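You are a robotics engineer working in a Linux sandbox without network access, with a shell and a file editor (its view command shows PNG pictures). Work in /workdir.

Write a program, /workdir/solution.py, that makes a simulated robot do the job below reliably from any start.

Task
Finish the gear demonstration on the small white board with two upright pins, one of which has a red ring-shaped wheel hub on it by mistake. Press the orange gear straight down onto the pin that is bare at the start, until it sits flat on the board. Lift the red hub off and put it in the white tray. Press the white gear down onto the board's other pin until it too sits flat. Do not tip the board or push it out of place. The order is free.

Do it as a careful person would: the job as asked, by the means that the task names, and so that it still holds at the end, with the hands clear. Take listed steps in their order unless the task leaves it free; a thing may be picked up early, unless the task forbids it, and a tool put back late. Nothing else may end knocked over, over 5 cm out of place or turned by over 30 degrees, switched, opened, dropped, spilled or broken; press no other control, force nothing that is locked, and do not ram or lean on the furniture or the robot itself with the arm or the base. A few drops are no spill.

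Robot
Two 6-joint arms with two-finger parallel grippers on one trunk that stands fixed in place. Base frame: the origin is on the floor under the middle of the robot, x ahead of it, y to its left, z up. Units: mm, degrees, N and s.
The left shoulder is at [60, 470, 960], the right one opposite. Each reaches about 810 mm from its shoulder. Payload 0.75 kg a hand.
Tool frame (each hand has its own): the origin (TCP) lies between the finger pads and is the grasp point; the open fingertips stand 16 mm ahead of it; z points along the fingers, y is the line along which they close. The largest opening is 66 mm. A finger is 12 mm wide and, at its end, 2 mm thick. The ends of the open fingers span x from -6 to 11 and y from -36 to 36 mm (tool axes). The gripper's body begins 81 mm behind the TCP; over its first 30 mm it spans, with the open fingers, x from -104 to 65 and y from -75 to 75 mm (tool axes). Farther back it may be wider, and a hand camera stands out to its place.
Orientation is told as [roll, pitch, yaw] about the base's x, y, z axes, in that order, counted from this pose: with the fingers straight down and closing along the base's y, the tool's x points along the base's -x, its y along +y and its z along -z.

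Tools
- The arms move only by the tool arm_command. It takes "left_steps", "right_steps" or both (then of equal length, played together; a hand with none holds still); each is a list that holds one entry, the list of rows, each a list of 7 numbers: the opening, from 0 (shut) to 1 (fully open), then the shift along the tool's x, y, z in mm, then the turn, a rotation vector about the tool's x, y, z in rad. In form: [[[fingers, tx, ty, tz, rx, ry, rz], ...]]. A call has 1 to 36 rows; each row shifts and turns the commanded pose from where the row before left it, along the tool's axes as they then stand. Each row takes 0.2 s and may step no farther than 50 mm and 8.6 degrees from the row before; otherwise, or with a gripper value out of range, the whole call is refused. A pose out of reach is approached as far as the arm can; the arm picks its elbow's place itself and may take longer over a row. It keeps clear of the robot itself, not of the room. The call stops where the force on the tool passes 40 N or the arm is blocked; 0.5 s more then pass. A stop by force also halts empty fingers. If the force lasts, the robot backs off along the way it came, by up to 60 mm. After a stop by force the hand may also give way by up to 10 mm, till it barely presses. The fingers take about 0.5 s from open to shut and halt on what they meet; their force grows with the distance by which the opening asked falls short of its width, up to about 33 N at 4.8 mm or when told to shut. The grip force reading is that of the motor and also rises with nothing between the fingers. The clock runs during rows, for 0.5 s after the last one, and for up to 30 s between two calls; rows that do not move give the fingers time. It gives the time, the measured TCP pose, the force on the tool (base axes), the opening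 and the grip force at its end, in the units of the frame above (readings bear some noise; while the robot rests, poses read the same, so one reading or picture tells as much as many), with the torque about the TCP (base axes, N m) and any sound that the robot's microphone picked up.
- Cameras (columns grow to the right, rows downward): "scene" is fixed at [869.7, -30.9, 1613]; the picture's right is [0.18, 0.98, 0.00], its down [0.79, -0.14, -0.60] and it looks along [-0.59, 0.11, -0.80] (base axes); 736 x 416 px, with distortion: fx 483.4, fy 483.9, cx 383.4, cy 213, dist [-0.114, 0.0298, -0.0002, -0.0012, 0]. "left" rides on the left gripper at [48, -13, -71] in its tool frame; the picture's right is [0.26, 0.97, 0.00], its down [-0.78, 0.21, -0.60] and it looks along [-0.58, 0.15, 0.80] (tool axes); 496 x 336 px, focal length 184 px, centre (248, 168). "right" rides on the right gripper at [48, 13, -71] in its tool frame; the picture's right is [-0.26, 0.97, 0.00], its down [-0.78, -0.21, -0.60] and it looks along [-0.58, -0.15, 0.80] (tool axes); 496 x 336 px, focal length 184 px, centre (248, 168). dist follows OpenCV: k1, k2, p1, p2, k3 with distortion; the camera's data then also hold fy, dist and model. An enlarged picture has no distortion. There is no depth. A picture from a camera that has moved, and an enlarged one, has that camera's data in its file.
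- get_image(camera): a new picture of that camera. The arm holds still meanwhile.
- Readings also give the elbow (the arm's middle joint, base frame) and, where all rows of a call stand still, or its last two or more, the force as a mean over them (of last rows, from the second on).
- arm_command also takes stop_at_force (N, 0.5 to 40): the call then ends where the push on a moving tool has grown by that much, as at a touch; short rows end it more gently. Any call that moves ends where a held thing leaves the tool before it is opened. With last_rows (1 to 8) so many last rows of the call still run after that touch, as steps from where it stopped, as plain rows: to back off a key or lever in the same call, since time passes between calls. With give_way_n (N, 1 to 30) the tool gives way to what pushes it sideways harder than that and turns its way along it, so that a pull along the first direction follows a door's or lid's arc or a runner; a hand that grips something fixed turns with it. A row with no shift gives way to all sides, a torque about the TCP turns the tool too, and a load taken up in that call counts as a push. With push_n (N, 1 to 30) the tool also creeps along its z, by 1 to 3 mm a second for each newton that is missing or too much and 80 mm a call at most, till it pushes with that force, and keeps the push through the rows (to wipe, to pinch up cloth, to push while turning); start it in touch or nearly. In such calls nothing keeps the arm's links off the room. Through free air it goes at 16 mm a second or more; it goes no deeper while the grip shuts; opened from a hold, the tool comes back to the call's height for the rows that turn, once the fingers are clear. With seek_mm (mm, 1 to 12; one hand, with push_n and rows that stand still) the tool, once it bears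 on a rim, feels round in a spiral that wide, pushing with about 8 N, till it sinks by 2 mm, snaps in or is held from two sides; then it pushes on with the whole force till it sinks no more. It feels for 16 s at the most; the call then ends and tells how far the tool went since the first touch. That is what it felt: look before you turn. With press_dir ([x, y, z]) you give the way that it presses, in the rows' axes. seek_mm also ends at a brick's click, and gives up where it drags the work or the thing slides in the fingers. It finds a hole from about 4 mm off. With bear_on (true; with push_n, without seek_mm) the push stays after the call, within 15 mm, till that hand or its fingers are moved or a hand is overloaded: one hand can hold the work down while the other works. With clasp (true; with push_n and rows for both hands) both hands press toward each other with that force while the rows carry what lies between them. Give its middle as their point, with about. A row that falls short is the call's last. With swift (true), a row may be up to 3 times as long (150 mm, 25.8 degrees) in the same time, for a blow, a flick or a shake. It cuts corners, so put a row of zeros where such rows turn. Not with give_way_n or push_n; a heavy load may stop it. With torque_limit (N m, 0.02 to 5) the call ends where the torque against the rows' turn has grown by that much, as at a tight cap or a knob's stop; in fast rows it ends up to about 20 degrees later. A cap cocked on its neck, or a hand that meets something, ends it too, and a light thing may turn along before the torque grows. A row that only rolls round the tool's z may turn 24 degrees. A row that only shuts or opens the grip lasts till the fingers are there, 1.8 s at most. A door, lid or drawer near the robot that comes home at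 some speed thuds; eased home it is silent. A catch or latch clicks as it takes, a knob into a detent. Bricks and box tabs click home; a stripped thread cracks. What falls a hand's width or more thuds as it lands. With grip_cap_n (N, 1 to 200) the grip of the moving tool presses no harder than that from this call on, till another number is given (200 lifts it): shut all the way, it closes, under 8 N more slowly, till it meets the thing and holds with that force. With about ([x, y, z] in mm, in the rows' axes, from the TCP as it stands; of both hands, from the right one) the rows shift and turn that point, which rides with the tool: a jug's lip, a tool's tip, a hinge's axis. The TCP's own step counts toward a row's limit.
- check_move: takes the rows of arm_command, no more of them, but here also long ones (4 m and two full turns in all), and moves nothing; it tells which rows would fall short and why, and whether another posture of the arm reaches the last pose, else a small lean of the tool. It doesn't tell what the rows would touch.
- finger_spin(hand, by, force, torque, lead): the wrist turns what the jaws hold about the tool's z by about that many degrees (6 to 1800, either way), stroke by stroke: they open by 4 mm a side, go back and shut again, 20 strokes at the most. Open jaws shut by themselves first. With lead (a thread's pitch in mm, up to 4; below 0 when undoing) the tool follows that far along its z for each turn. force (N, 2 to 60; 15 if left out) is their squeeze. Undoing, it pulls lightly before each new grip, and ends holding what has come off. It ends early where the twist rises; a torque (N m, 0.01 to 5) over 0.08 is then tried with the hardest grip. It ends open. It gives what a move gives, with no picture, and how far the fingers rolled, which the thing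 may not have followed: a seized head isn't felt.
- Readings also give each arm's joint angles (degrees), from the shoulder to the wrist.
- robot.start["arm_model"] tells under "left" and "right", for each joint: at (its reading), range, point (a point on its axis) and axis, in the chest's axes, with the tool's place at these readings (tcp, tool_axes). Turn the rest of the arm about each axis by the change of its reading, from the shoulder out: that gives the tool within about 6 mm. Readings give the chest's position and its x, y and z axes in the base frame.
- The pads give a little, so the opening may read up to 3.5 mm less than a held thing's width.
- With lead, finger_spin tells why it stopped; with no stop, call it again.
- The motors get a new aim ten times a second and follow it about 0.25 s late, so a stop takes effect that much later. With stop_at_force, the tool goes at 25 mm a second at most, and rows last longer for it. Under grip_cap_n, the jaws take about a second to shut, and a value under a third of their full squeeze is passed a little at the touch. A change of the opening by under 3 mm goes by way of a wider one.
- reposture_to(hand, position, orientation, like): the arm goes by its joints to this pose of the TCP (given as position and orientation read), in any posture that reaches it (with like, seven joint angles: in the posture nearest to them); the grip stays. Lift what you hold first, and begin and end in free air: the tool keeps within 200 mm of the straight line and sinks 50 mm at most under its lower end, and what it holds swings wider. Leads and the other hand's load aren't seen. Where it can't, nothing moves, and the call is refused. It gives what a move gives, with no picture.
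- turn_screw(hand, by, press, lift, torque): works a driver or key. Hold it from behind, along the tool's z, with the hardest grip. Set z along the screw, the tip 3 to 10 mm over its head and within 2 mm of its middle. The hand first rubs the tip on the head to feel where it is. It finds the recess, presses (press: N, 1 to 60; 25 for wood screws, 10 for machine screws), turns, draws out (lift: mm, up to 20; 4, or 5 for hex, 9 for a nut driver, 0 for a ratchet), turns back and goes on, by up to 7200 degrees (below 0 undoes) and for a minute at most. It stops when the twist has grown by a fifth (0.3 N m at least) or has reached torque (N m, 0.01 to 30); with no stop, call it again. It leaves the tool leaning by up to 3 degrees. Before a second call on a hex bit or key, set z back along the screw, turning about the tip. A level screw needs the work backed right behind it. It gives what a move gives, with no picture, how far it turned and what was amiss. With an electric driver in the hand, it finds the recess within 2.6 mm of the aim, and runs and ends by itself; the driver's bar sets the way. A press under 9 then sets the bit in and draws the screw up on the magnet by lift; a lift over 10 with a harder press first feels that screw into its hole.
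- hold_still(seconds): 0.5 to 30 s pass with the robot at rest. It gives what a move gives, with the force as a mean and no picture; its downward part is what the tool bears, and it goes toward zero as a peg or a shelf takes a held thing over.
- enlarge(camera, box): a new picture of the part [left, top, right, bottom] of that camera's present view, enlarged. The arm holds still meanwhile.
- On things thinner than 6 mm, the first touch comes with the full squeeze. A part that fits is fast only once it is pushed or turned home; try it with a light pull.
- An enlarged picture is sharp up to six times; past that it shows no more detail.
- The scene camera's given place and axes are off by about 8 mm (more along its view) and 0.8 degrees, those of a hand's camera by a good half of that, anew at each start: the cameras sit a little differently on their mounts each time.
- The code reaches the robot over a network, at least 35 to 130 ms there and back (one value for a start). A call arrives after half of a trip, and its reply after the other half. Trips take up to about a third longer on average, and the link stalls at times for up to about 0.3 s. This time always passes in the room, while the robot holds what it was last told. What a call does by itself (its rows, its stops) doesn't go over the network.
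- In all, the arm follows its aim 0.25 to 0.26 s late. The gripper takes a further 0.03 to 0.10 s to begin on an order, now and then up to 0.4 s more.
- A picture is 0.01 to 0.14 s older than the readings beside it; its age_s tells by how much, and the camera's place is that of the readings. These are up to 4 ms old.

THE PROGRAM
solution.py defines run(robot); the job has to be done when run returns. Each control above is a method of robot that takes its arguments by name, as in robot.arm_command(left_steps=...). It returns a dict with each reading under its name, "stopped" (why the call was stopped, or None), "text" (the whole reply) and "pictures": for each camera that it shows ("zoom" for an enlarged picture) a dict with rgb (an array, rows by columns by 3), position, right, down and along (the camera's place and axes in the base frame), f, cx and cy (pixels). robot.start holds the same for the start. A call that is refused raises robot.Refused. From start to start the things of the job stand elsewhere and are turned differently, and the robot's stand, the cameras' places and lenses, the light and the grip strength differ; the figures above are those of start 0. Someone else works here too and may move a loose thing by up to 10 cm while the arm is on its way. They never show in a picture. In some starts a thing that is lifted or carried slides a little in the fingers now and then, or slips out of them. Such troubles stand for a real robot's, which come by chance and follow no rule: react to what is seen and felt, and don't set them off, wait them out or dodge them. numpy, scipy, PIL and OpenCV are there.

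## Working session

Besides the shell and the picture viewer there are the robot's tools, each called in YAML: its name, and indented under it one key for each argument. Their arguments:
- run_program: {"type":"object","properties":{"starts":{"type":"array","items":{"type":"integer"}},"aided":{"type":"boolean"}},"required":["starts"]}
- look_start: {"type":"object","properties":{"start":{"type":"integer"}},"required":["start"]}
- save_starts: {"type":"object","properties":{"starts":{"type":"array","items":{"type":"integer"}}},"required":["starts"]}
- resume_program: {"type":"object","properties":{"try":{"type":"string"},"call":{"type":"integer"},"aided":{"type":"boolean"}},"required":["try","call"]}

Start 0 reads:
time: 0.0
left_position: [303.8, 183.0, 1077.2]
left_orientation: [0.5, 0.4, 0.0]
left_wrist_force: [0.3, 0.6, 0.5]
left_moment: [-0.03, 0.01, -0.04]
left_width: 65.7
left_grasp_force: 0.1
left_joint angles: [49.7, 3.9, 0.0, 82.0, 0.0, 94.8, 49.6]
left_elbow: [110.4, 408.5, 1256.1]
right_position: [282.6, -64.3, 1076.3]
right_orientation: [-0.7, 0.4, 0.1]
right_wrist_force: [0.8, -0.3, -0.7]
right_moment: [-0.02, -0.02, 0.0]
right_width: 65.9
right_grasp_force: 0.1
right_joint angles: [61.2, 23.0, 0.0, 54.8, 0.1, 103.0, 61.1]
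right_elbow: [143.1, -318.9, 1214.3]
chest position: [-0.0, -0.2, 959.8]
chest axes: [[1.0, 0.0, 0.0], [0.0, 1.0, 0.0], [0.0, 0.0, 1.0]]
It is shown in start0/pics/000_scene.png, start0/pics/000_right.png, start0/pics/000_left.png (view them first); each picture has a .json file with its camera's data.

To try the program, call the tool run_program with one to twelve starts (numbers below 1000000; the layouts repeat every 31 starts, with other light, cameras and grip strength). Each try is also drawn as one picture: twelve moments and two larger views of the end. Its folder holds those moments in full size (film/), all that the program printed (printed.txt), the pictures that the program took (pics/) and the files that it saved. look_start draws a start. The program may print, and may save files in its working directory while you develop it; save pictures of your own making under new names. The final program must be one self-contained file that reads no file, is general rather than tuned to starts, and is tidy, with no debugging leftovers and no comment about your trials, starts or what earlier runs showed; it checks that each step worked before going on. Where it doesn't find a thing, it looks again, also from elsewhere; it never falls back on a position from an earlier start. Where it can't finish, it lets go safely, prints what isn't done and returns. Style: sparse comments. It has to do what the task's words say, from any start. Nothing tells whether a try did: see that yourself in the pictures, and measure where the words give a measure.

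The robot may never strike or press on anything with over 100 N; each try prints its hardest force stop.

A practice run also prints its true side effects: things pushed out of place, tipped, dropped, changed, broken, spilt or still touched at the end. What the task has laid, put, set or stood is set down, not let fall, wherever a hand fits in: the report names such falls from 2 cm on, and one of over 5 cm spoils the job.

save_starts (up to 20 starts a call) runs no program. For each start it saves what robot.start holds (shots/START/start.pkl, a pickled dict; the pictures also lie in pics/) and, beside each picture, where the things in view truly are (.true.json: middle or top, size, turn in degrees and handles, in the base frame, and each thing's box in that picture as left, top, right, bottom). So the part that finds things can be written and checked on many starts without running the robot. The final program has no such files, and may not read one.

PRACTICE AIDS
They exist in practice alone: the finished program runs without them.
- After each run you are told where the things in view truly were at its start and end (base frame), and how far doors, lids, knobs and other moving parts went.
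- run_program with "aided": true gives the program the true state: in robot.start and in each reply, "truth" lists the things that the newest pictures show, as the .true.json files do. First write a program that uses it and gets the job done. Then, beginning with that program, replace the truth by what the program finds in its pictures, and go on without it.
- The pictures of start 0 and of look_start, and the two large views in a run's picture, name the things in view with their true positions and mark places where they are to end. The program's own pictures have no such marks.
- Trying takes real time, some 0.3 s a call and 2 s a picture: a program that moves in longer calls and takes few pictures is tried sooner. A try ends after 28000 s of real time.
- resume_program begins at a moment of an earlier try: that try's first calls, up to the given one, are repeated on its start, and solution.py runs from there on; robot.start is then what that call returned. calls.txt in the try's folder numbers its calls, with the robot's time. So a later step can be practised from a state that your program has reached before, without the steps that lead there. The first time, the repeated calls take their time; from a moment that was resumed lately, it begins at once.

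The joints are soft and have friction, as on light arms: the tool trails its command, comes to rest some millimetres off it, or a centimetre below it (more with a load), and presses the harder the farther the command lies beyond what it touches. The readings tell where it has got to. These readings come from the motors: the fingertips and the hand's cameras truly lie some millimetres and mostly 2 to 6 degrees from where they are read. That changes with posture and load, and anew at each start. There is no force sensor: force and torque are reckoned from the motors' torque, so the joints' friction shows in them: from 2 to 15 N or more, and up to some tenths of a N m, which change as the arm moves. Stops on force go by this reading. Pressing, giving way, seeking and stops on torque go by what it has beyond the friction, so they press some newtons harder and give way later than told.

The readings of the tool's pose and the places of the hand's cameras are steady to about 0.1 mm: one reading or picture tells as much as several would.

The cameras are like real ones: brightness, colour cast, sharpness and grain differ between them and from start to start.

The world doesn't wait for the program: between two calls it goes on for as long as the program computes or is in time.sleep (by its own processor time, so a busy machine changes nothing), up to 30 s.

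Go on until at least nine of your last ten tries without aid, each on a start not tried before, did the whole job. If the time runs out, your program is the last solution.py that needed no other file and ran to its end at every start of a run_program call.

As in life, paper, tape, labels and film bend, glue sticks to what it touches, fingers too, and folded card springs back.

```bash
cd /workdir; ls -laR . | head -50; cat start0/pics/*.json; nproc; free -g; python3 -c "import cv2, scipy, numpy; print(cv2.__version__, scipy.__version__, numpy.__version__)"; python3 --version
```

```text
.:
total 16
drwxr-xr-x  4 agent agent 4096 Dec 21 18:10 .
drwxr-xr-x 22 root  root  4096 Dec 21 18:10 ..
drwxr-xr-x  2 agent agent 4096 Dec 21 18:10 pics
drwxr-xr-x  3 agent agent 4096 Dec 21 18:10 start0

./pics:
total 8
drwxr-xr-x 2 agent agent 4096 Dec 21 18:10 .
drwxr-xr-x 4 agent agent 4096 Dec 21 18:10 ..

./start0:
total 12
drwxr-xr-x 3 agent agent 4096 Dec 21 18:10 .
drwxr-xr-x 4 agent agent 4096 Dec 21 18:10 ..
drwxr-xr-x 2 agent agent 4096 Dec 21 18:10 pics

./start0/pics:
total 832
drwxr-xr-x 2 agent agent   4096 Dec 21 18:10 .
drwxr-xr-x 3 agent agent   4096 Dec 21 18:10 ..
-rw-r--r-- 1 agent agent    195 Jan  1  1970 000_left.json
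-rw-r--r-- 1 agent agent 237032 Jan  1  1970 000_left.png
-rw-r--r-- 1 agent agent    198 Jan  1  1970 000_right.json
-rw-r--r-- 1 agent agent 212556 Jan  1  1970 000_right.png
-rw-r--r-- 1 agent agent    274 Jan  1  1970 000_scene.json
-rw-r--r-- 1 agent agent 379358 Jan  1  1970 000_scene.png
{"position": [256.8, 170.1, 1148.5], "right": [-0.256, 0.9667, 0.0103], "down": [0.7787, 0.1999, 0.5947], "along": [0.5728, 0.1603, -0.8038], "f": 183.7, "cx": 248.0, "cy": 168.0, "age_s": 0.104}{"position": [234.9, -51.0, 1147.3], "right": [0.2548, 0.9669, -0.0127], "down": [0.7789, -0.1974, 0.5953], "along": [0.5731, -0.1616, -0.8034], "f": 183.7, "cx": 248.0, "cy": 168.0, "age_s": 0.116}{"position": [869.7, -30.9, 1613.0], "right": [0.1801, 0.9836, 0.0], "down": [0.7905, -0.1447, -0.5951], "along": [-0.5854, 0.1072, -0.8036], "f": 483.4, "cx": 383.4, "cy": 213.0, "fy": 483.9, "dist": [-0.114, 0.0298, -0.0002, -0.0012, 0], "model": "radial", "age_s": 0.105}2
               total        used        free      shared  buff/cache   available
Mem:               3           0           3           0           0           3
Swap:              0           0           0
4.12.0 1.16.1 2.3.5
Python 3.13.15
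```

View /workdir/start0/pics/000_scene.png

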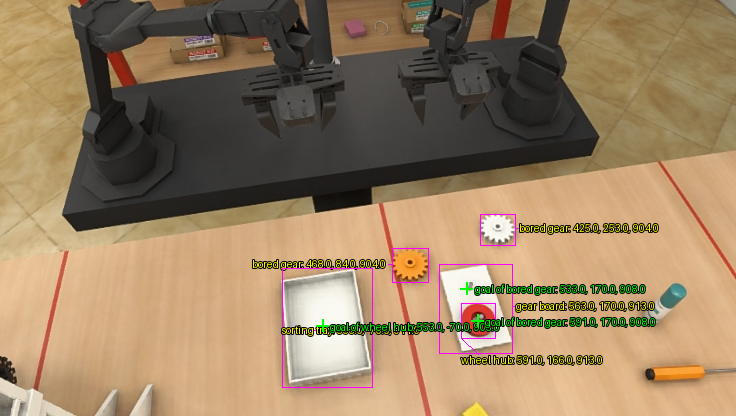

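View /workdir/start0/pics/000_right.png

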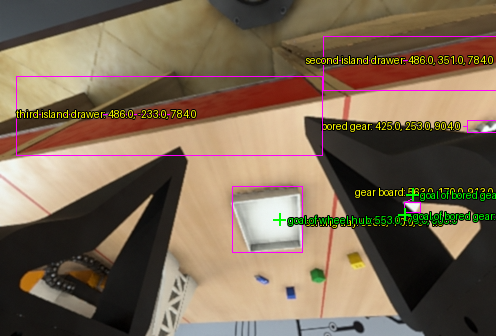

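View /workdir/start0/pics/000_left.png

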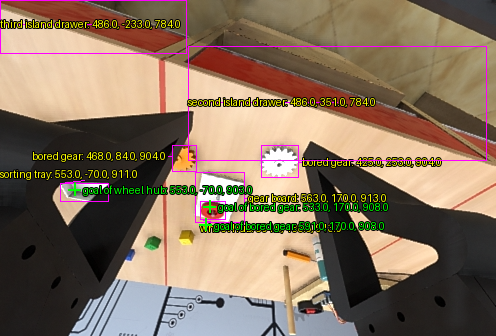

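save_starts:
  starts: [0,1,2,3,4,5,6,7,8,9,10,11,12,13,14,15,16,17,18,19]

```text
shots/0: start.pkl, pics/000_scene.true.json, pics/000_right.true.json, pics/000_left.true.json
shots/1: start.pkl, pics/000_scene.true.json, pics/000_right.true.json, pics/000_left.true.json
shots/2: start.pkl, pics/000_scene.true.json, pics/000_right.true.json, pics/000_left.true.json
shots/3: start.pkl, pics/000_scene.true.json, pics/000_right.true.json, pics/000_left.true.json
shots/4: start.pkl, pics/000_scene.true.json, pics/000_right.true.json, pics/000_left.true.json
shots/5: start.pkl, pics/000_scene.true.json, pics/000_right.true.json, pics/000_left.true.json
shots/6: start.pkl, pics/000_scene.true.json, pics/000_right.true.json, pics/000_left.true.json
shots/7: start.pkl, pics/000_scene.true.json, pics/000_right.true.json, pics/000_left.true.json
shots/8: start.pkl, pics/000_scene.true.json, pics/000_right.true.json, pics/000_left.true.json
shots/9: start.pkl, pics/000_scene.true.json, pics/000_right.true.json, pics/000_left.true.json
shots/10: start.pkl, pics/000_scene.true.json, pics/000_right.true.json, pics/000_left.true.json
shots/11: start.pkl, pics/000_scene.true.json, pics/000_right.true.json, pics/000_left.true.json
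shots/12: start.pkl, pics/000_scene.true.json, pics/000_right.true.json, pics/000_left.true.json
shots/13: start.pkl, pics/000_scene.true.json, pics/000_right.true.json, pics/000_left.true.json
shots/14: start.pkl, pics/000_scene.true.json, pics/000_right.true.json, pics/000_left.true.json
shots/15: start.pkl, pics/000_scene.true.json, pics/000_right.true.json, pics/000_left.true.json
shots/16: start.pkl, pics/000_scene.true.json, pics/000_right.true.json, pics/000_left.true.json
shots/17: start.pkl, pics/000_scene.true.json, pics/000_right.true.json, pics/000_left.true.json
shots/18: start.pkl, pics/000_scene.true.json, pics/000_right.true.json, pics/000_left.true.json
shots/19: start.pkl, pics/000_scene.true.json, pics/000_right.true.json, pics/000_left.true.json
```

save_starts:
  starts: [20,21,22,23,24,25,26,27,28,29,30]

```text
shots/20: start.pkl, pics/000_scene.true.json, pics/000_right.true.json, pics/000_left.true.json
shots/21: start.pkl, pics/000_scene.true.json, pics/000_right.true.json, pics/000_left.true.json
shots/22: start.pkl, pics/000_scene.true.json, pics/000_right.true.json, pics/000_left.true.json
shots/23: start.pkl, pics/000_scene.true.json, pics/000_right.true.json, pics/000_left.true.json
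shots/24: start.pkl, pics/000_scene.true.json, pics/000_right.true.json, pics/000_left.true.json
shots/25: start.pkl, pics/000_scene.true.json, pics/000_right.true.json, pics/000_left.true.json
shots/26: start.pkl, pics/000_scene.true.json, pics/000_right.true.json, pics/000_left.true.json
shots/27: start.pkl, pics/000_scene.true.json, pics/000_right.true.json, pics/000_left.true.json
shots/28: start.pkl, pics/000_scene.true.json, pics/000_right.true.json, pics/000_left.true.json
shots/29: start.pkl, pics/000_scene.true.json, pics/000_right.true.json, pics/000_left.true.json
shots/30: start.pkl, pics/000_scene.true.json, pics/000_right.true.json, pics/000_left.true.json
```

```bash
cd /workdir; ls -R shots/0; cat shots/0/pics/000_scene.true.json; echo; python3 -c "
import pickle
d=pickle.load(open('shots/0/start.pkl','rb'))
for k,v in d.items():
    if k=='pictures':
        for c,p in v.items():
            print(c,{a:(b.shape if a=='rgb' else b) for a,b in p.items()})
    else: print(k,repr(v))
"
```

```text
shots/0:
pics
start.pkl

shots/0/pics:
000_left.json
000_left.png
000_left.true.json
000_right.json
000_right.png
000_right.true.json
000_scene.json
000_scene.png
000_scene.true.json
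{"time_s": 0.0, "things": [{"name": "bored gear", "centre": [468.0, 84.0, 904.0], "size": [50.0, 50.0, 9.0], "yaw": -20.0, "tilt": 0, "foot_top_z": [900.0, 909.0], "box": [392, 248, 428, 282]}, {"name": "first gear pin", "top": [533.0, 170.0, 908.0], "size": [20.0, 20.0], "yaw": -90.0}, {"name": "wheel hub", "centre": [591.0, 166.0, 913.0], "size": [52.0, 52.0, 11.0], "yaw": 0.0, "tilt": 0, "foot_top_z": [908.0, 919.0], "box": [461, 303, 495, 338]}, {"name": "white sorting tray", "top": [553.0, -70.0, 903.0], "size": [156.0, 106.0], "yaw": 0.0}, {"name": "bored gear", "centre": [425.0, 253.0, 904.0], "size": [50.0, 50.0, 9.0], "yaw": 84.0, "tilt": 0, "foot_top_z": [900.0, 909.0], "box": [480, 214, 515, 245]}, {"name": "second gear pin", "top": [591.0, 170.0, 908.0], "size": [20.0, 20.0], "yaw": -90.0}, {"name": "gear board", "centre": [563.0, 170.0, 913.0], "size": [140.0, 80.0, 26.0], "yaw": 0.0, "tilt": 0, "foot_top_z": [900.0, 926.0], "box": [439, 264, 512, 353]}, {"name": "sorting tray", "centre": [553.0, -70.0, 911.0], "size": [170.0, 120.0, 22.0], "yaw": 0.0, "tilt": 0, "foot_top_z": [900.0, 922.0], "box": [282, 268, 372, 387]}, {"name": "second island drawer", "centre": [486.0, 351.0, 784.0], "handles": [[336.0, 351.0, 730.0]], "moves": "slides", "axis": [-1.0, 0.0, 0.0], "now": 0.0, "shut_open": [0.0, 312.0]}, {"name": "third island drawer", "centre": [486.0, -233.0, 784.0], "handles": [[336.0, -233.0, 730.0]], "moves": "slides", "axis": [-1.0, 0.0, 0.0], "now": 0.0, "shut_open": [0.0, 312.0]}]}
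stopped None
text 'time: 0.0\nleft_position: [303.8, 183.0, 1077.2]\nleft_orientation: [0.5, 0.4, 0.0]\nleft_wrist_force: [0.3, 0.6, 0.5]\nleft_moment: [-0.03, 0.01, -0.04]\nleft_width: 65.7\nleft_grasp_force: 0.1\nleft_joint angles: [49.7, 3.9, 0.0, 82.0, 0.0, 94.8, 49.6]\nleft_elbow: [110.4, 408.5, 1256.1]\nright_position: [282.6, -64.3, 1076.3]\nright_orientation: [-0.7, 0.4, 0.1]\nright_wrist_force: [0.8, -0.3, -0.7]\nright_moment: [-0.02, -0.02, 0.0]\nright_width: 65.9\nright_grasp_force: 0.1\nright_joint angles: [61.2, 23.0, 0.0, 54.8, 0.1, 103.0, 61.1]\nright_elbow: [143.1, -318.9, 1214.3]\nchest position: [-0.0, -0.2, 959.8]\nchest axes: [[1.0, 0.0, 0.0], [0.0, 1.0, 0.0], [0.0, 0.0, 1.0]]'
time 0.0
left_position [303.8, 183.0, 1077.2]
left_orientation [0.5, 0.4, 0.0]
left_wrist_force [0.3, 0.6, 0.5]
left_moment [-0.03, 0.01, -0.04]
left_width 65.7
left_grasp_force 0.1
left_joint angles [49.7, 3.9, 0.0, 82.0, 0.0, 94.8, 49.6]
left_elbow [110.4, 408.5, 1256.1]
right_position [282.6, -64.3, 1076.3]
right_orientation [-0.7, 0.4, 0.1]
right_wrist_force [0.8, -0.3, -0.7]
right_moment [-0.02, -0.02, 0.0]
right_width 65.9
right_grasp_force 0.1
right_joint angles [61.2, 23.0, 0.0, 54.8, 0.1, 103.0, 61.1]
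right_elbow [143.1, -318.9, 1214.3]
chest position [-0.0, -0.2, 959.8]
chest axes [[1.0, 0.0, 0.0], [0.0, 1.0, 0.0], [0.0, 0.0, 1.0]]
scene {'position': array([ 869.7,  -30.9, 1613. ]), 'right': array([0.1801, 0.9836, 0.    ]), 'down': array([ 0.7905, -0.1447, -0.5951]), 'along': array([-0.5854,  0.1072, -0.8036]), 'f': 483.4, 'cx': 383.4, 'cy': 213.0, 'fy': 483.9, 'dist': array([-0.114 ,  0.0298, -0.0002, -0.0012,  0.    ]), 'model': 'radial', 'age_s': 0.105, 'rgb': (416, 736, 3)}
right {'position': array([ 234.9,  -51. , 1147.3]), 'right': array([ 0.2548,  0.9669, -0.0127]), 'down': array([ 0.7789, -0.1974,  0.5953]), 'along': array([ 0.5731, -0.1616, -0.8034]), 'f': 183.7, 'cx': 248.0, 'cy': 168.0, 'age_s': 0.116, 'rgb': (336, 496, 3)}
left {'position': array([ 256.8,  170.1, 1148.5]), 'right': array([-0.256 ,  0.9667,  0.0103]), 'down': array([0.7787, 0.1999, 0.5947]), 'along': array([ 0.5728,  0.1603, -0.8038]), 'f': 183.7, 'cx': 248.0, 'cy': 168.0, 'age_s': 0.104, 'rgb': (336, 496, 3)}
arm_model {'left': {'at': [49.66, 3.85, 0.0, 82.0, 0.0, 94.84, 49.6], 'range': [[-175.0, 175.0], [-104.0, 70.0], [0.0, 0.0], [2.0, 178.0], [-175.0, 175.0], [-105.0, 126.0], [-175.0, 175.0]], 'point': [[60.0, 470.0, -48.1], [60.0, 470.0, 0.0], [60.0, 470.0, 0.0], [111.5, 409.4, 295.3], [240.6, 257.3, 309.8], [305.2, 181.3, 317.0], [304.4, 182.3, 212.3]], 'axis': [[0.0, 0.0, -1.0], [0.7622, 0.6474, 0.0], [0.0, 0.0, 0.0], [0.7622, 0.6474, 0.0], [-0.6457, 0.7602, -0.0723], [0.7622, 0.6474, 0.0], [0.0078, -0.0092, 0.9999]], 'slides': [False, False, False, False, False, False, False], 'tcp': [303.7, 183.1, 117.3], 'tool_axes': [[-1.0, 0.0002, 0.007], [0.0002, 1.0, 0.0092], [-0.007, 0.0092, -0.9999]]}, 'right': {'at': [61.21, 23.01, 0.0, 54.84, 0.07, 102.95, 61.12], 'range': [[-175.0, 175.0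], [-104.0, 70.0], [0.0, 0.0], [2.0, 178.0], [-175.0, 175.0], [-105.0, 126.0], [-175.0, 175.0]], 'point': [[60.0, -470.0, -48.0], [60.0, -470.0, 0.0], [60.0, -470.0, 0.0], [142.9, -319.2, 252.8], [237.0, -147.8, 294.9], [284.1, -62.1, 316.0], [283.3, -63.4, 211.2]], 'axis': [[0.0, 0.0, 1.0], [-0.8764, 0.4816, 0.0], [0.0, 0.0, 0.0], [-0.8764, 0.4816, 0.0], [0.4708, 0.8568, 0.2104], [-0.8765, 0.4813, 0.0011], [-0.0078, -0.0118, -0.9999]], 'slides': [False, False, False, False, False, False, False], 'tcp': [282.6, -64.5, 116.2], 'tool_axes': [[-1.0, -0.0011, 0.007], [-0.0012, 0.9999, -0.0118], [-0.007, -0.0118, -0.9999]]}}
```

```bash
cd /workdir; mkdir -p dev out; cat > dev/list.py <<'E'
import json,pickle,numpy as np,cv2
ims=[]
for s in range(31):
    t=json.load(open(f'shots/{s}/pics/000_scene.true.json'))
    d=pickle.load(open(f'shots/{s}/start.pkl','rb'))
    print(s,'L',d['left_position'],'R',d['right_position'],'chest',d['chest position'],'cam',d['pictures']['scene']['position'], d['arm_model']['left']['point'][1])
    for x in t['things']:
        if 'drawer' in x['name']: continue
        if 'pin' in x['name'] or 'white sorting' in x['name']: print('    ',x['name'],x.get('top'),end=''); continue
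        print('    ',x['name'],x.get('centre'),x.get('size'),x.get('yaw'),end='')
    print()
    ims.append(d['pictures']['scene']['rgb'][...,::-1])
for k in range(0,31,8):
    g=ims[k:k+8]
    while len(g)<8: g.append(np.zeros_like(ims[0]))
    cv2.imwrite(f'out/sheet{k//8}.png',np.vstack([np.hstack(g[i:i+2]) for i in range(0,8,2)]))
E
python3 dev/list.py
```

```text
0 L [303.8, 183.0, 1077.2] R [282.6, -64.3, 1076.3] chest [-0.0, -0.2, 959.8] cam [ 869.7  -30.9 1613. ] [60.0, 470.0, 0.0]
     bored gear [468.0, 84.0, 904.0] [50.0, 50.0, 9.0] -20.0     first gear pin [533.0, 170.0, 908.0]     wheel hub [591.0, 166.0, 913.0] [52.0, 52.0, 11.0] 0.0     white sorting tray [553.0, -70.0, 903.0]     bored gear [425.0, 253.0, 904.0] [50.0, 50.0, 9.0] 84.0     second gear pin [591.0, 170.0, 908.0]     gear board [563.0, 170.0, 913.0] [140.0, 80.0, 26.0] 0.0     sorting tray [553.0, -70.0, 911.0] [170.0, 120.0, 22.0] 0.0
1 L [261.5, 126.5, 1077.0] R [266.0, -115.6, 1077.7] chest [0.0, 0.0, 960.0] cam [ 898.2  -95.2 1580.2] [60.0, 470.0, 0.0]
     bored gear [379.0, -4.0, 904.0] [50.0, 50.0, 9.0] -139.0     first gear pin [485.0, 70.0, 908.0]     wheel hub [543.0, 66.0, 913.0] [52.0, 52.0, 11.0] 0.0     white sorting tray [505.0, -170.0, 903.0]     bored gear [457.0, 235.0, 904.0] [50.0, 50.0, 9.0] -24.0     second gear pin [543.0, 70.0, 908.0]     sorting tray [505.0, -170.0, 911.0] [170.0, 120.0, 22.0] 0.0     gear board [515.0, 70.0, 913.0] [140.0, 80.0, 26.0] 0.0     glue stick [590.0, 350.0, 948.0] [25.0, 24.0, 97.0] 0.0
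2 L [333.1, 253.6, 1078.1] R [278.1, -82.4, 1076.8] chest [-0.1, 0.1, 960.1] cam [ 945.5  177.9 1504. ] [60.0, 470.0, 0.0]
     bored gear [433.0, -4.0, 904.0] [50.0, 50.0, 9.0] -126.0     first gear pin [465.0, 120.0, 908.0]     wheel hub [523.0, 116.0, 913.0] [52.0, 52.0, 11.0] 0.0     white sorting tray [485.0, -120.0, 903.0]     bored gear [381.0, 274.0, 904.0] [50.0, 50.0, 9.0] -152.0     second gear pin [523.0, 120.0, 908.0]     gear board [495.0, 120.0, 913.0] [140.0, 80.0, 26.0] 0.0     sorting tray [485.0, -120.0, 911.0] [170.0, 120.0, 22.0] 0.0     glue stick [640.0, 400.0, 948.0] [25.0, 24.0, 97.0] 0.0     printed cube [665.0, 70.0, 914.0] [28.0, 28.0, 28.0] 25.0     second pull-out board [528.0, 301.0, 681.0] None None
3 L [292.5, 200.8, 1111.2] R [286.0, -46.2, 1076.3] chest [0.0, -0.0, 960.0] cam [ 723.9 -258.5 1651.5] [60.0, 470.0, 0.0]
     bored gear [351.0, 79.0, 904.0] [50.0, 50.0, 9.0] -68.0     first gear pin [450.0, 105.0, 908.0]     wheel hub [508.0, 101.0, 913.0] [52.0, 52.0, 11.0] 0.0     white sorting tray [470.0, -135.0, 903.0]     bored gear [481.0, 249.0, 904.0] [50.0, 50.0, 9.0] 7.0     second gear pin [508.0, 105.0, 908.0]     sorting tray [470.0, -135.0, 911.0] [170.0, 120.0, 22.0] 0.0     gear board [480.0, 105.0, 913.0] [140.0, 80.0, 26.0] 0.0     printed cube [650.0, 55.0, 914.0] [28.0, 28.0, 28.0] 25.0     glue stick [590.0, 450.0, 948.0] [25.0, 24.0, 97.0] 0.0
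4 L [286.3, 209.0, 1140.7] R [362.3, -674.4, 1068.6] chest [-0.1, -0.2, 959.9] cam [ 667.1 -929.5 1614.7] [60.0, 470.0, 0.0]
     bored gear [504.0, 6.0, 904.0] [50.0, 50.0, 9.0] 53.0     first gear pin [531.0, 120.0, 908.0]     wheel hub [589.0, 116.0, 913.0] [52.0, 52.0, 11.0] 0.0     white sorting tray [551.0, -120.0, 903.0]     bored gear [453.0, 255.0, 904.0] [50.0, 50.0, 9.0] -49.0     second gear pin [589.0, 120.0, 908.0]     white printer model dial [665.0, -525.0, 940.0] None None     white printer bed carriage [723.0, -675.0, 1021.0] None None     white printer build plate [723.0, -675.0, 1057.0] [184.0, 209.0, 4.0] -90.0     gear board [561.0, 120.0, 913.0] [140.0, 80.0, 26.0] 0.0     white printer gantry [708.0, -675.0, 1232.0] None None     white printer print button [605.0, -945.0, 939.0] None None     white printer print head [705.0, -675.0, 1249.0] None None     glue stick [640.0, 400.0, 948.0] [25.0, 24.0, 97.0] 0.0
5 L [325.8, 263.1, 1078.7] R [287.2, -42.7, 1075.7] chest [-0.0, 0.1, 960.2] cam [ 680.8  503.1 1636.1] [60.0, 470.0, 0.0]
     bored gear [400.0, 120.0, 904.0] [50.0, 50.0, 9.0] 13.0     first gear pin [497.0, 170.0, 908.0]     wheel hub [555.0, 166.0, 913.0] [52.0, 52.0, 11.0] 0.0     white sorting tray [517.0, -70.0, 903.0]     bored gear [509.0, 311.0, 904.0] [50.0, 50.0, 9.0] -86.0     second gear pin [555.0, 170.0, 908.0]     gear board [527.0, 170.0, 913.0] [140.0, 80.0, 26.0] 0.0     sorting tray [517.0, -70.0, 911.0] [170.0, 120.0, 22.0] 0.0     glue stick [590.0, 450.0, 948.0] [25.0, 24.0, 97.0] 0.0     printed cube [697.0, 120.0, 914.0] [28.0, 28.0, 28.0] 25.0     hex driver [690.0, 470.0, 910.0] [154.0, 19.0, 20.0] 80.0
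6 L [377.0, 286.7, 1078.1] R [282.0, -68.0, 1075.8] chest [0.2, -0.0, 960.1] cam [ 762.2 -338.  1540.4] [60.0, 470.0, 0.0]
     bored gear [490.0, 45.0, 904.0] [50.0, 50.0, 9.0] -64.0     first gear pin [530.0, 170.0, 908.0]     wheel hub [588.0, 166.0, 913.0] [52.0, 52.0, 11.0] 0.0     white sorting tray [550.0, -70.0, 903.0]     bored gear [404.0, 303.0, 904.0] [50.0, 50.0, 9.0] 160.0     second gear pin [588.0, 170.0, 908.0]     gear board [560.0, 170.0, 913.0] [140.0, 80.0, 26.0] 0.0     glue stick [590.0, 450.0, 948.0] [25.0, 24.0, 97.0] 0.0     sorting tray [550.0, -70.0, 911.0] [170.0, 120.0, 22.0] 0.0     hex driver [690.0, 470.0, 910.0] [154.0, 19.0, 20.0] 80.0     second pull-out board [478.0, 351.0, 681.0] None None     printed cube [730.0, 120.0, 914.0] [28.0, 28.0, 28.0] 25.0
7 L [305.1, 180.2, 1078.0] R [278.5, -80.6, 1077.1] chest [-0.1, 0.1, 960.1] cam [ 502.8  473.7 1621.1] [60.0, 470.0, 0.0]
     bored gear [416.0, -40.0, 904.0] [50.0, 50.0, 9.0] 36.0     first gear pin [450.0, 67.0, 908.0]     wheel hub [508.0, 63.0, 913.0] [52.0, 52.0, 11.0] 0.0     white sorting tray [470.0, -173.0, 903.0]     bored gear [369.0, 232.0, 904.0] [50.0, 50.0, 9.0] -25.0     second gear pin [508.0, 67.0, 908.0]     sorting tray [470.0, -173.0, 911.0] [170.0, 120.0, 22.0] 0.0     gear board [480.0, 67.0, 913.0] [140.0, 80.0, 26.0] 0.0     glue stick [590.0, 400.0, 948.0] [25.0, 24.0, 97.0] 0.0     printed cube [650.0, 17.0, 914.0] [28.0, 28.0, 28.0] 25.0
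8 L [349.4, 230.8, 1077.1] R [281.8, -67.2, 1076.7] chest [-0.0, 0.0, 960.0] cam [ 988.2  225.4 1470. ] [60.0, 470.0, 0.0]
     bored gear [453.0, 25.0, 904.0] [50.0, 50.0, 9.0] 53.0     first gear pin [500.0, 133.0, 908.0]     wheel hub [558.0, 130.0, 913.0] [52.0, 52.0, 11.0] 0.0     white sorting tray [520.0, -107.0, 903.0]     bored gear [508.0, 226.0, 904.0] [50.0, 50.0, 9.0] -29.0     second gear pin [558.0, 133.0, 908.0]     gear board [530.0, 133.0, 913.0] [140.0, 80.0, 26.0] 0.0     sorting tray [520.0, -107.0, 911.0] [170.0, 120.0, 22.0] 0.0     printed cube [700.0, 83.0, 914.0] [28.0, 28.0, 28.0] 25.0
9 L [372.0, 254.6, 1077.3] R [285.4, -52.2, 1075.6] chest [-0.1, -0.3, 960.1] cam [1216.9  170.4 1802.6] [60.0, 470.0, 0.0]
     bored gear [391.0, 66.0, 904.0] [50.0, 50.0, 9.0] 146.0     first gear pin [516.0, 170.0, 908.0]     wheel hub [574.0, 166.0, 913.0] [52.0, 52.0, 11.0] 0.0     white sorting tray [536.0, -70.0, 903.0]     bored gear [552.0, 259.0, 904.0] [50.0, 50.0, 9.0] -112.0     second gear pin [574.0, 170.0, 908.0]     gear board [546.0, 170.0, 913.0] [140.0, 80.0, 26.0] 0.0     sorting tray [536.0, -70.0, 911.0] [170.0, 120.0, 22.0] 0.0     glue stick [590.0, 450.0, 948.0] [25.0, 24.0, 97.0] 0.0     hex driver [690.0, 470.0, 910.0] [154.0, 19.0, 20.0] 80.0     printed cube [716.0, 120.0, 914.0] [28.0, 28.0, 28.0] 25.0     second pull-out board [478.0, 351.0, 681.0] None None
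10 L [336.9, 248.1, 1077.1] R [282.5, -65.3, 1076.1] chest [0.1, -0.1, 960.1] cam [ 576.9  562.3 1548.3] [60.0, 470.0, 0.0]
     bored gear [517.0, 38.0, 904.0] [50.0, 50.0, 9.0] 7.0     first gear pin [541.0, 170.0, 908.0]     wheel hub [599.0, 166.0, 913.0] [52.0, 52.0, 11.0] 0.0     white sorting tray [561.0, -70.0, 903.0]     bored gear [455.0, 232.0, 904.0] [50.0, 50.0, 9.0] 57.0     second gear pin [599.0, 170.0, 908.0]     gear board [571.0, 170.0, 913.0] [140.0, 80.0, 26.0] 0.0     sorting tray [561.0, -70.0, 911.0] [170.0, 120.0, 22.0] 0.0     glue stick [590.0, 450.0, 948.0] [25.0, 24.0, 97.0] 0.0     hex driver [690.0, 470.0, 910.0] [154.0, 19.0, 20.0] 80.0     second pull-out board [478.0, 351.0, 681.0] None None
11 L [303.6, 183.4, 1077.6] R [274.1, -94.5, 1077.0] chest [-0.2, -0.1, 960.0] cam [ 627.4  409.6 1594.7] [60.0, 470.0, 0.0]
     bored gear [397.0, -66.0, 904.0] [50.0, 50.0, 9.0] 161.0     first gear pin [452.0, 70.0, 908.0]     wheel hub [510.0, 66.0, 913.0] [52.0, 52.0, 11.0] 0.0     white sorting tray [472.0, -170.0, 903.0]     bored gear [444.0, 179.0, 904.0] [50.0, 50.0, 9.0] -99.0     second gear pin [510.0, 70.0, 908.0]     gear board [482.0, 70.0, 913.0] [140.0, 80.0, 26.0] 0.0     sorting tray [472.0, -170.0, 911.0] [170.0, 120.0, 22.0] 0.0     printed cube [652.0, 20.0, 914.0] [28.0, 28.0, 28.0] 25.0     glue stick [690.0, 350.0, 948.0] [25.0, 24.0, 97.0] 0.0
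12 L [267.7, 232.1, 1169.8] R [396.2, -470.1, 1037.0] chest [-0.1, -0.1, 959.9] cam [ 960.9  167.5 1538. ] [60.0, 470.0, 0.0]
     bored gear [334.0, 52.0, 904.0] [50.0, 50.0, 9.0] 69.0     first gear pin [317.0, 170.0, 908.0]     wheel hub [375.0, 166.0, 913.0] [52.0, 52.0, 11.0] 0.0     white sorting tray [337.0, -70.0, 903.0]     bored gear [318.0, 308.0, 904.0] [50.0, 50.0, 9.0] -125.0     second gear pin [375.0, 170.0, 908.0]     white printer model dial [615.0, -475.0, 940.0] None None     gear board [347.0, 170.0, 913.0] [140.0, 80.0, 26.0] 0.0     white printer bed carriage [673.0, -625.0, 1021.0] None None     white printer build plate [673.0, -625.0, 1057.0] [184.0, 209.0, 4.0] -90.0     printed cube [517.0, 120.0, 914.0] [28.0, 28.0, 28.0] 25.0     sorting tray [337.0, -70.0, 911.0] [170.0, 120.0, 22.0] 0.0     memory stick [607.0, -130.0, 905.0] [54.0, 20.0, 10.0] 30.0
13 L [271.2, 228.5, 1152.1] R [280.0, -75.7, 1076.8] chest [-0.0, -0.1, 960.2] cam [ 950.9  266.  1545.7] [60.0, 470.0, 0.0]
     bored gear [471.0, 52.0, 904.0] [50.0, 50.0, 9.0] -11.0     first gear pin [542.0, 170.0, 908.0]     wheel hub [600.0, 166.0, 913.0] [52.0, 52.0, 11.0] 0.0     white sorting tray [562.0, -70.0, 903.0]     bored gear [519.0, 268.0, 904.0] [50.0, 50.0, 9.0] 48.0     second gear pin [600.0, 170.0, 908.0]     sorting tray [562.0, -70.0, 911.0] [170.0, 120.0, 22.0] 0.0     gear board [572.0, 170.0, 913.0] [140.0, 80.0, 26.0] 0.0     glue stick [590.0, 450.0, 948.0] [25.0, 24.0, 97.0] 0.0
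14 L [308.2, 283.0, 1166.9] R [283.1, -63.1, 1076.6] chest [-0.0, 0.0, 960.0] cam [ 881.4  204.8 1597.9] [60.0, 470.0, 0.0]
     bored gear [431.0, 66.0, 904.0] [50.0, 50.0, 9.0] 116.0     first gear pin [513.0, 170.0, 908.0]     wheel hub [571.0, 166.0, 913.0] [52.0, 52.0, 11.0] 0.0     white sorting tray [533.0, -70.0, 903.0]     bored gear [496.0, 269.0, 904.0] [50.0, 50.0, 9.0] 82.0     second gear pin [571.0, 170.0, 908.0]     sorting tray [533.0, -70.0, 911.0] [170.0, 120.0, 22.0] 0.0     gear board [543.0, 170.0, 913.0] [140.0, 80.0, 26.0] 0.0     glue stick [590.0, 450.0, 948.0] [25.0, 24.0, 97.0] 0.0
15 L [350.5, 229.1, 1077.7] R [373.7, -655.4, 1060.3] chest [-0.1, -0.1, 960.0] cam [1079.7  144.9 1656. ] [60.0, 470.0, 0.0]
     bored gear [529.0, 34.0, 904.0] [50.0, 50.0, 9.0] -85.0     first gear pin [500.0, 162.0, 908.0]     wheel hub [558.0, 158.0, 913.0] [52.0, 52.0, 11.0] 0.0     white sorting tray [520.0, -78.0, 903.0]     bored gear [502.0, 255.0, 904.0] [50.0, 50.0, 9.0] -3.0     second gear pin [558.0, 162.0, 908.0]     gear board [530.0, 162.0, 913.0] [140.0, 80.0, 26.0] 0.0     white printer model dial [665.0, -525.0, 940.0] None None     white printer bed carriage [723.0, -675.0, 1021.0] None None     glue stick [640.0, 400.0, 948.0] [25.0, 24.0, 97.0] 0.0     white printer build plate [723.0, -675.0, 1057.0] [184.0, 209.0, 4.0] -90.0     white printer gantry [708.0, -675.0, 1232.0] None None     white printer print head [705.0, -675.0, 1249.0] None None     sorting tray [520.0, -78.0, 911.0] [170.0, 120.0, 22.0] 0.0     printed cube [700.0, 112.0, 914.0] [28.0, 28.0, 28.0] 25.0
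16 L [267.6, 111.1, 1077.1] R [276.3, -88.0, 1076.6] chest [0.1, -0.0, 959.9] cam [ 663.8 -248.1 1685.5] [60.0, 470.0, 0.0]
     bored gear [344.0, -57.0, 904.0] [50.0, 50.0, 9.0] 3.0     first gear pin [409.0, 70.0, 908.0]     wheel hub [467.0, 66.0, 913.0] [52.0, 52.0, 11.0] 0.0     white sorting tray [429.0, -170.0, 903.0]     bored gear [440.0, 202.0, 904.0] [50.0, 50.0, 9.0] 113.0     second gear pin [467.0, 70.0, 908.0]     sorting tray [429.0, -170.0, 911.0] [170.0, 120.0, 22.0] 0.0     gear board [439.0, 70.0, 913.0] [140.0, 80.0, 26.0] 0.0     printed cube [609.0, 20.0, 914.0] [28.0, 28.0, 28.0] 25.0     printed cube [679.0, -70.0, 914.0] [28.0, 28.0, 28.0] 50.0
17 L [298.1, 191.1, 1116.9] R [370.8, -661.0, 1063.8] chest [-0.0, 0.0, 960.0] cam [  85.3 -809.1 1736.2] [60.0, 470.0, 0.0]
     bored gear [428.0, 22.0, 904.0] [50.0, 50.0, 9.0] 62.0     first gear pin [392.0, 120.0, 908.0]     wheel hub [450.0, 116.0, 913.0] [52.0, 52.0, 11.0] 0.0     white sorting tray [412.0, -120.0, 903.0]     bored gear [378.0, 247.0, 904.0] [50.0, 50.0, 9.0] 84.0     second gear pin [450.0, 120.0, 908.0]     gear board [422.0, 120.0, 913.0] [140.0, 80.0, 26.0] 0.0     white printer home button [605.0, -873.0, 939.0] None None     white printer model dial [665.0, -525.0, 940.0] None None     white printer bed carriage [723.0, -675.0, 1021.0] None None     white printer build plate [723.0, -675.0, 1057.0] [184.0, 209.0, 4.0] -90.0     white printer gantry [708.0, -675.0, 1232.0] None None     printed cube [592.0, 70.0, 914.0] [28.0, 28.0, 28.0] 25.0     white printer print head [705.0, -675.0, 1249.0] None None     sorting tray [412.0, -120.0, 911.0] [170.0, 120.0, 22.0] 0.0
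18 L [349.7, 230.5, 1078.2] R [287.7, -36.9, 1075.4] chest [-0.1, 0.0, 959.7] cam [ 502.7 -552.9 1432. ] [60.0, 470.0, 0.0]
     bored gear [476.0, 70.0, 904.0] [50.0, 50.0, 9.0] 109.0     first gear pin [541.0, 170.0, 908.0]     wheel hub [599.0, 166.0, 913.0] [52.0, 52.0, 11.0] 0.0     white sorting tray [561.0, -70.0, 903.0]     bored gear [561.0, 333.0, 904.0] [50.0, 50.0, 9.0] 1.0     second gear pin [599.0, 170.0, 908.0]     gear board [571.0, 170.0, 913.0] [140.0, 80.0, 26.0] 0.0     sorting tray [561.0, -70.0, 911.0] [170.0, 120.0, 22.0] 0.0     glue stick [590.0, 450.0, 948.0] [25.0, 24.0, 97.0] 0.0     hex driver [690.0, 470.0, 910.0] [154.0, 19.0, 20.0] 80.0     printed cube [741.0, 120.0, 914.0] [28.0, 28.0, 28.0] 25.0
19 L [266.8, 115.3, 1076.9] R [274.2, -94.8, 1077.0] chest [0.0, 0.0, 960.0] cam [ 697.2 -510.1 1481.5] [60.0, 470.0, 0.0]
     bored gear [465.0, -18.0, 904.0] [50.0, 50.0, 9.0] -80.0     first gear pin [465.0, 70.0, 908.0]     wheel hub [523.0, 66.0, 913.0] [52.0, 52.0, 11.0] 0.0     white sorting tray [485.0, -170.0, 903.0]     bored gear [465.0, 159.0, 904.0] [50.0, 50.0, 9.0] 82.0     second gear pin [523.0, 70.0, 908.0]     sorting tray [485.0, -170.0, 911.0] [170.0, 120.0, 22.0] 0.0     gear board [495.0, 70.0, 913.0] [140.0, 80.0, 26.0] 0.0     printed cube [665.0, 20.0, 914.0] [28.0, 28.0, 28.0] 25.0
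20 L [310.7, 170.5, 1076.9] R [273.5, -95.9, 1076.7] chest [0.1, 0.1, 959.9] cam [ 925.8   76.2 1489.4] [60.0, 470.0, 0.0]
     bored gear [409.0, -43.0, 904.0] [50.0, 50.0, 9.0] -103.0     first gear pin [392.0, 70.0, 908.0]     wheel hub [450.0, 66.0, 913.0] [52.0, 52.0, 11.0] 0.0     white sorting tray [412.0, -170.0, 903.0]     bored gear [405.0, 216.0, 904.0] [50.0, 50.0, 9.0] 152.0     second gear pin [450.0, 70.0, 908.0]     sorting tray [412.0, -170.0, 911.0] [170.0, 120.0, 22.0] 0.0     gear board [422.0, 70.0, 913.0] [140.0, 80.0, 26.0] 0.0     printed cube [592.0, 20.0, 914.0] [28.0, 28.0, 28.0] 25.0     glue stick [640.0, 350.0, 948.0] [25.0, 24.0, 97.0] 0.0     printed cube [662.0, -70.0, 914.0] [28.0, 28.0, 28.0] 50.0
21 L [334.5, 251.4, 1105.8] R [285.6, -49.7, 1076.0] chest [0.0, 0.0, 960.3] cam [ 948.8  112.  1451. ] [60.0, 470.0, 0.0]
     bored gear [345.0, 19.0, 904.0] [50.0, 50.0, 9.0] 6.0     first gear pin [450.0, 135.0, 908.0]     wheel hub [508.0, 131.0, 913.0] [52.0, 52.0, 11.0] 0.0     white sorting tray [470.0, -105.0, 903.0]     bored gear [344.0, 251.0, 904.0] [50.0, 50.0, 9.0] 18.0     second gear pin [508.0, 135.0, 908.0]     sorting tray [470.0, -105.0, 911.0] [170.0, 120.0, 22.0] 0.0     gear board [480.0, 135.0, 913.0] [140.0, 80.0, 26.0] 0.0     glue stick [590.0, 450.0, 948.0] [25.0, 24.0, 97.0] 0.0     printed cube [650.0, 85.0, 914.0] [28.0, 28.0, 28.0] 25.0     hex driver [690.0, 470.0, 910.0] [154.0, 19.0, 20.0] 80.0
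22 L [285.5, 52.2, 1098.8] R [278.8, -761.5, 1065.4] chest [-0.1, -0.0, 960.0] cam [1343.5 -687.9 1873.1] [60.0, 470.0, 0.0]
     bored gear [539.0, -178.0, 904.0] [50.0, 50.0, 9.0] 5.0     first gear pin [500.0, -72.0, 908.0]     wheel hub [558.0, -74.0, 913.0] [52.0, 52.0, 11.0] 0.0     white sorting tray [520.0, -312.0, 903.0]     bored gear [458.0, 151.0, 904.0] [50.0, 50.0, 9.0] -121.0     second gear pin [558.0, -72.0, 908.0]     gear board [530.0, -72.0, 913.0] [140.0, 80.0, 26.0] 0.0     white printer home button [605.0, -973.0, 939.0] None None     white printer model dial [665.0, -625.0, 940.0] None None     white printer load and eject button [605.0, -1010.0, 939.0] None None     white printer bed carriage [723.0, -775.0, 1021.0] None None     white printer build plate [723.0, -775.0, 1057.0] [184.0, 209.0, 4.0] -90.0     glue stick [640.0, 300.0, 948.0] [25.0, 24.0, 97.0] 0.0
23 L [346.6, 234.0, 1078.1] R [279.7, -75.7, 1076.1] chest [-0.1, -0.1, 959.9] cam [ 659.   369.1 1587.2] [60.0, 470.0, 0.0]
     bored gear [403.0, 15.0, 904.0] [50.0, 50.0, 9.0] 85.0     first gear pin [389.0, 120.0, 908.0]     wheel hub [447.0, 116.0, 913.0] [52.0, 52.0, 11.0] 0.0     white sorting tray [409.0, -120.0, 903.0]     bored gear [360.0, 208.0, 904.0] [50.0, 50.0, 9.0] 160.0     second gear pin [447.0, 120.0, 908.0]     gear board [419.0, 120.0, 913.0] [140.0, 80.0, 26.0] 0.0     sorting tray [409.0, -120.0, 911.0] [170.0, 120.0, 22.0] 0.0     glue stick [590.0, 400.0, 948.0] [25.0, 24.0, 97.0] 0.0     printed cube [589.0, 70.0, 914.0] [28.0, 28.0, 28.0] 25.0     hex driver [690.0, 420.0, 910.0] [154.0, 19.0, 20.0] 80.0     printed cube [659.0, -20.0, 914.0] [28.0, 28.0, 28.0] 50.0     second pull-out board [478.0, 301.0, 681.0] None None
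24 L [266.6, 115.2, 1077.1] R [278.6, -81.2, 1076.2] chest [0.0, 0.0, 960.1] cam [ 983.5  250.9 1443.4] [60.0, 470.0, 0.0]
     bored gear [416.0, -17.0, 904.0] [50.0, 50.0, 9.0] 83.0     first gear pin [500.0, 80.0, 908.0]     wheel hub [558.0, 76.0, 913.0] [52.0, 52.0, 11.0] 0.0     white sorting tray [520.0, -160.0, 903.0]     bored gear [470.0, 225.0, 904.0] [50.0, 50.0, 9.0] -142.0     second gear pin [558.0, 80.0, 908.0]     sorting tray [520.0, -160.0, 911.0] [170.0, 120.0, 22.0] 0.0     gear board [530.0, 80.0, 913.0] [140.0, 80.0, 26.0] 0.0
25 L [299.1, 190.5, 1137.3] R [284.8, -56.8, 1075.9] chest [-0.1, -0.1, 959.9] cam [ 940.2  -12.1 1472.3] [60.0, 470.0, 0.0]
     bored gear [348.0, 17.0, 904.0] [50.0, 50.0, 9.0] -164.0     first gear pin [455.0, 120.0, 908.0]     wheel hub [513.0, 116.0, 913.0] [52.0, 52.0, 11.0] 0.0     white sorting tray [475.0, -120.0, 903.0]     bored gear [444.0, 223.0, 904.0] [50.0, 50.0, 9.0] 99.0     second gear pin [513.0, 120.0, 908.0]     sorting tray [475.0, -120.0, 911.0] [170.0, 120.0, 22.0] 0.0     gear board [485.0, 120.0, 913.0] [140.0, 80.0, 26.0] 0.0     printed cube [655.0, 70.0, 914.0] [28.0, 28.0, 28.0] 25.0     glue stick [640.0, 400.0, 948.0] [25.0, 24.0, 97.0] 0.0
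26 L [376.4, 365.2, 1115.6] R [288.8, -27.8, 1075.7] chest [-0.1, -0.2, 960.0] cam [-249.3  431.  1424.8] [60.0, 470.0, 0.0]
     bored gear [424.0, 87.0, 904.0] [50.0, 50.0, 9.0] -93.0     first gear pin [399.0, 170.0, 908.0]     wheel hub [457.0, 166.0, 913.0] [52.0, 52.0, 11.0] 0.0     white sorting tray [419.0, -70.0, 903.0]     bored gear [435.0, 275.0, 904.0] [50.0, 50.0, 9.0] -157.0     second gear pin [457.0, 170.0, 908.0]     sorting tray [419.0, -70.0, 911.0] [170.0, 120.0, 22.0] 0.0     gear board [429.0, 170.0, 913.0] [140.0, 80.0, 26.0] 0.0     glue stick [640.0, 450.0, 948.0] [25.0, 24.0, 97.0] 0.0     printed cube [599.0, 120.0, 914.0] [28.0, 28.0, 28.0] 25.0     printed cube [669.0, 30.0, 914.0] [28.0, 28.0, 28.0] 50.0     hex driver [740.0, 470.0, 910.0] [154.0, 19.0, 20.0] 80.0
27 L [308.5, 282.9, 1162.8] R [396.1, -469.5, 1037.0] chest [-0.1, -0.1, 960.2] cam [ 885.8  244.  1699.9] [60.0, 470.0, 0.0]
     bored gear [329.0, 99.0, 904.0] [50.0, 50.0, 9.0] 117.0     first gear pin [419.0, 170.0, 908.0]     wheel hub [477.0, 166.0, 913.0] [52.0, 52.0, 11.0] 0.0     white sorting tray [439.0, -70.0, 903.0]     bored gear [441.0, 331.0, 904.0] [50.0, 50.0, 9.0] -103.0     second gear pin [477.0, 170.0, 908.0]     white printer model dial [615.0, -475.0, 940.0] None None     gear board [449.0, 170.0, 913.0] [140.0, 80.0, 26.0] 0.0     white printer bed carriage [673.0, -625.0, 1021.0] None None     white printer build plate [673.0, -625.0, 1057.0] [184.0, 209.0, 4.0] -90.0     white printer gantry [658.0, -625.0, 1232.0] None None     glue stick [590.0, 450.0, 948.0] [25.0, 24.0, 97.0] 0.0     sorting tray [439.0, -70.0, 911.0] [170.0, 120.0, 22.0] 0.0     printed cube [619.0, 120.0, 914.0] [28.0, 28.0, 28.0] 25.0
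28 L [261.3, 126.6, 1107.1] R [281.2, -72.0, 1075.9] chest [-0.1, 0.0, 960.2] cam [ 762.4 -145.8 1583.2] [60.0, 470.0, 0.0]
     bored gear [411.0, -20.0, 904.0] [50.0, 50.0, 9.0] -145.0     first gear pin [375.0, 70.0, 908.0]     wheel hub [433.0, 66.0, 913.0] [52.0, 52.0, 11.0] 0.0     white sorting tray [395.0, -170.0, 903.0]     bored gear [330.0, 175.0, 904.0] [50.0, 50.0, 9.0] -15.0     second gear pin [433.0, 70.0, 908.0]     sorting tray [395.0, -170.0, 911.0] [170.0, 120.0, 22.0] 0.0     gear board [405.0, 70.0, 913.0] [140.0, 80.0, 26.0] 0.0     printed cube [575.0, 20.0, 914.0] [28.0, 28.0, 28.0] 25.0     printed cube [645.0, -70.0, 914.0] [28.0, 28.0, 28.0] 50.0     glue stick [590.0, 350.0, 948.0] [25.0, 24.0, 97.0] 0.0
29 L [302.3, 184.7, 1077.6] R [282.8, -64.0, 1076.7] chest [-0.1, -0.2, 960.0] cam [ 836.3  469.6 1482. ] [60.0, 470.0, 0.0]
     bored gear [469.0, 0.0, 904.0] [50.0, 50.0, 9.0] -29.0     first gear pin [495.0, 120.0, 908.0]     wheel hub [553.0, 116.0, 913.0] [52.0, 52.0, 11.0] 0.0     white sorting tray [515.0, -120.0, 903.0]     bored gear [533.0, 208.0, 904.0] [50.0, 50.0, 9.0] -69.0     second gear pin [553.0, 120.0, 908.0]     gear board [525.0, 120.0, 913.0] [140.0, 80.0, 26.0] 0.0     sorting tray [515.0, -120.0, 911.0] [170.0, 120.0, 22.0] 0.0     glue stick [590.0, 400.0, 948.0] [25.0, 24.0, 97.0] 0.0     printed cube [695.0, 70.0, 914.0] [28.0, 28.0, 28.0] 25.0
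30 L [395.9, 303.8, 1077.7] R [281.1, -71.1, 1076.5] chest [-0.0, -0.1, 960.1] cam [ 998.7  -30.7 1534.6] [60.0, 470.0, 0.0]
     bored gear [538.0, 35.0, 904.0] [50.0, 50.0, 9.0] -159.0     first gear pin [534.0, 170.0, 908.0]     wheel hub [592.0, 166.0, 913.0] [52.0, 52.0, 11.0] 0.0     white sorting tray [554.0, -70.0, 903.0]     bored gear [433.0, 300.0, 904.0] [50.0, 50.0, 9.0] -77.0     second gear pin [592.0, 170.0, 908.0]     gear board [564.0, 170.0, 913.0] [140.0, 80.0, 26.0] 0.0     glue stick [640.0, 450.0, 948.0] [25.0, 24.0, 97.0] 0.0     sorting tray [554.0, -70.0, 911.0] [170.0, 120.0, 22.0] 0.0     hex driver [740.0, 470.0, 910.0] [154.0, 19.0, 20.0] 80.0     printed cube [734.0, 120.0, 914.0] [28.0, 28.0, 28.0] 25.0     second pull-out board [528.0, 351.0, 681.0] None None
```

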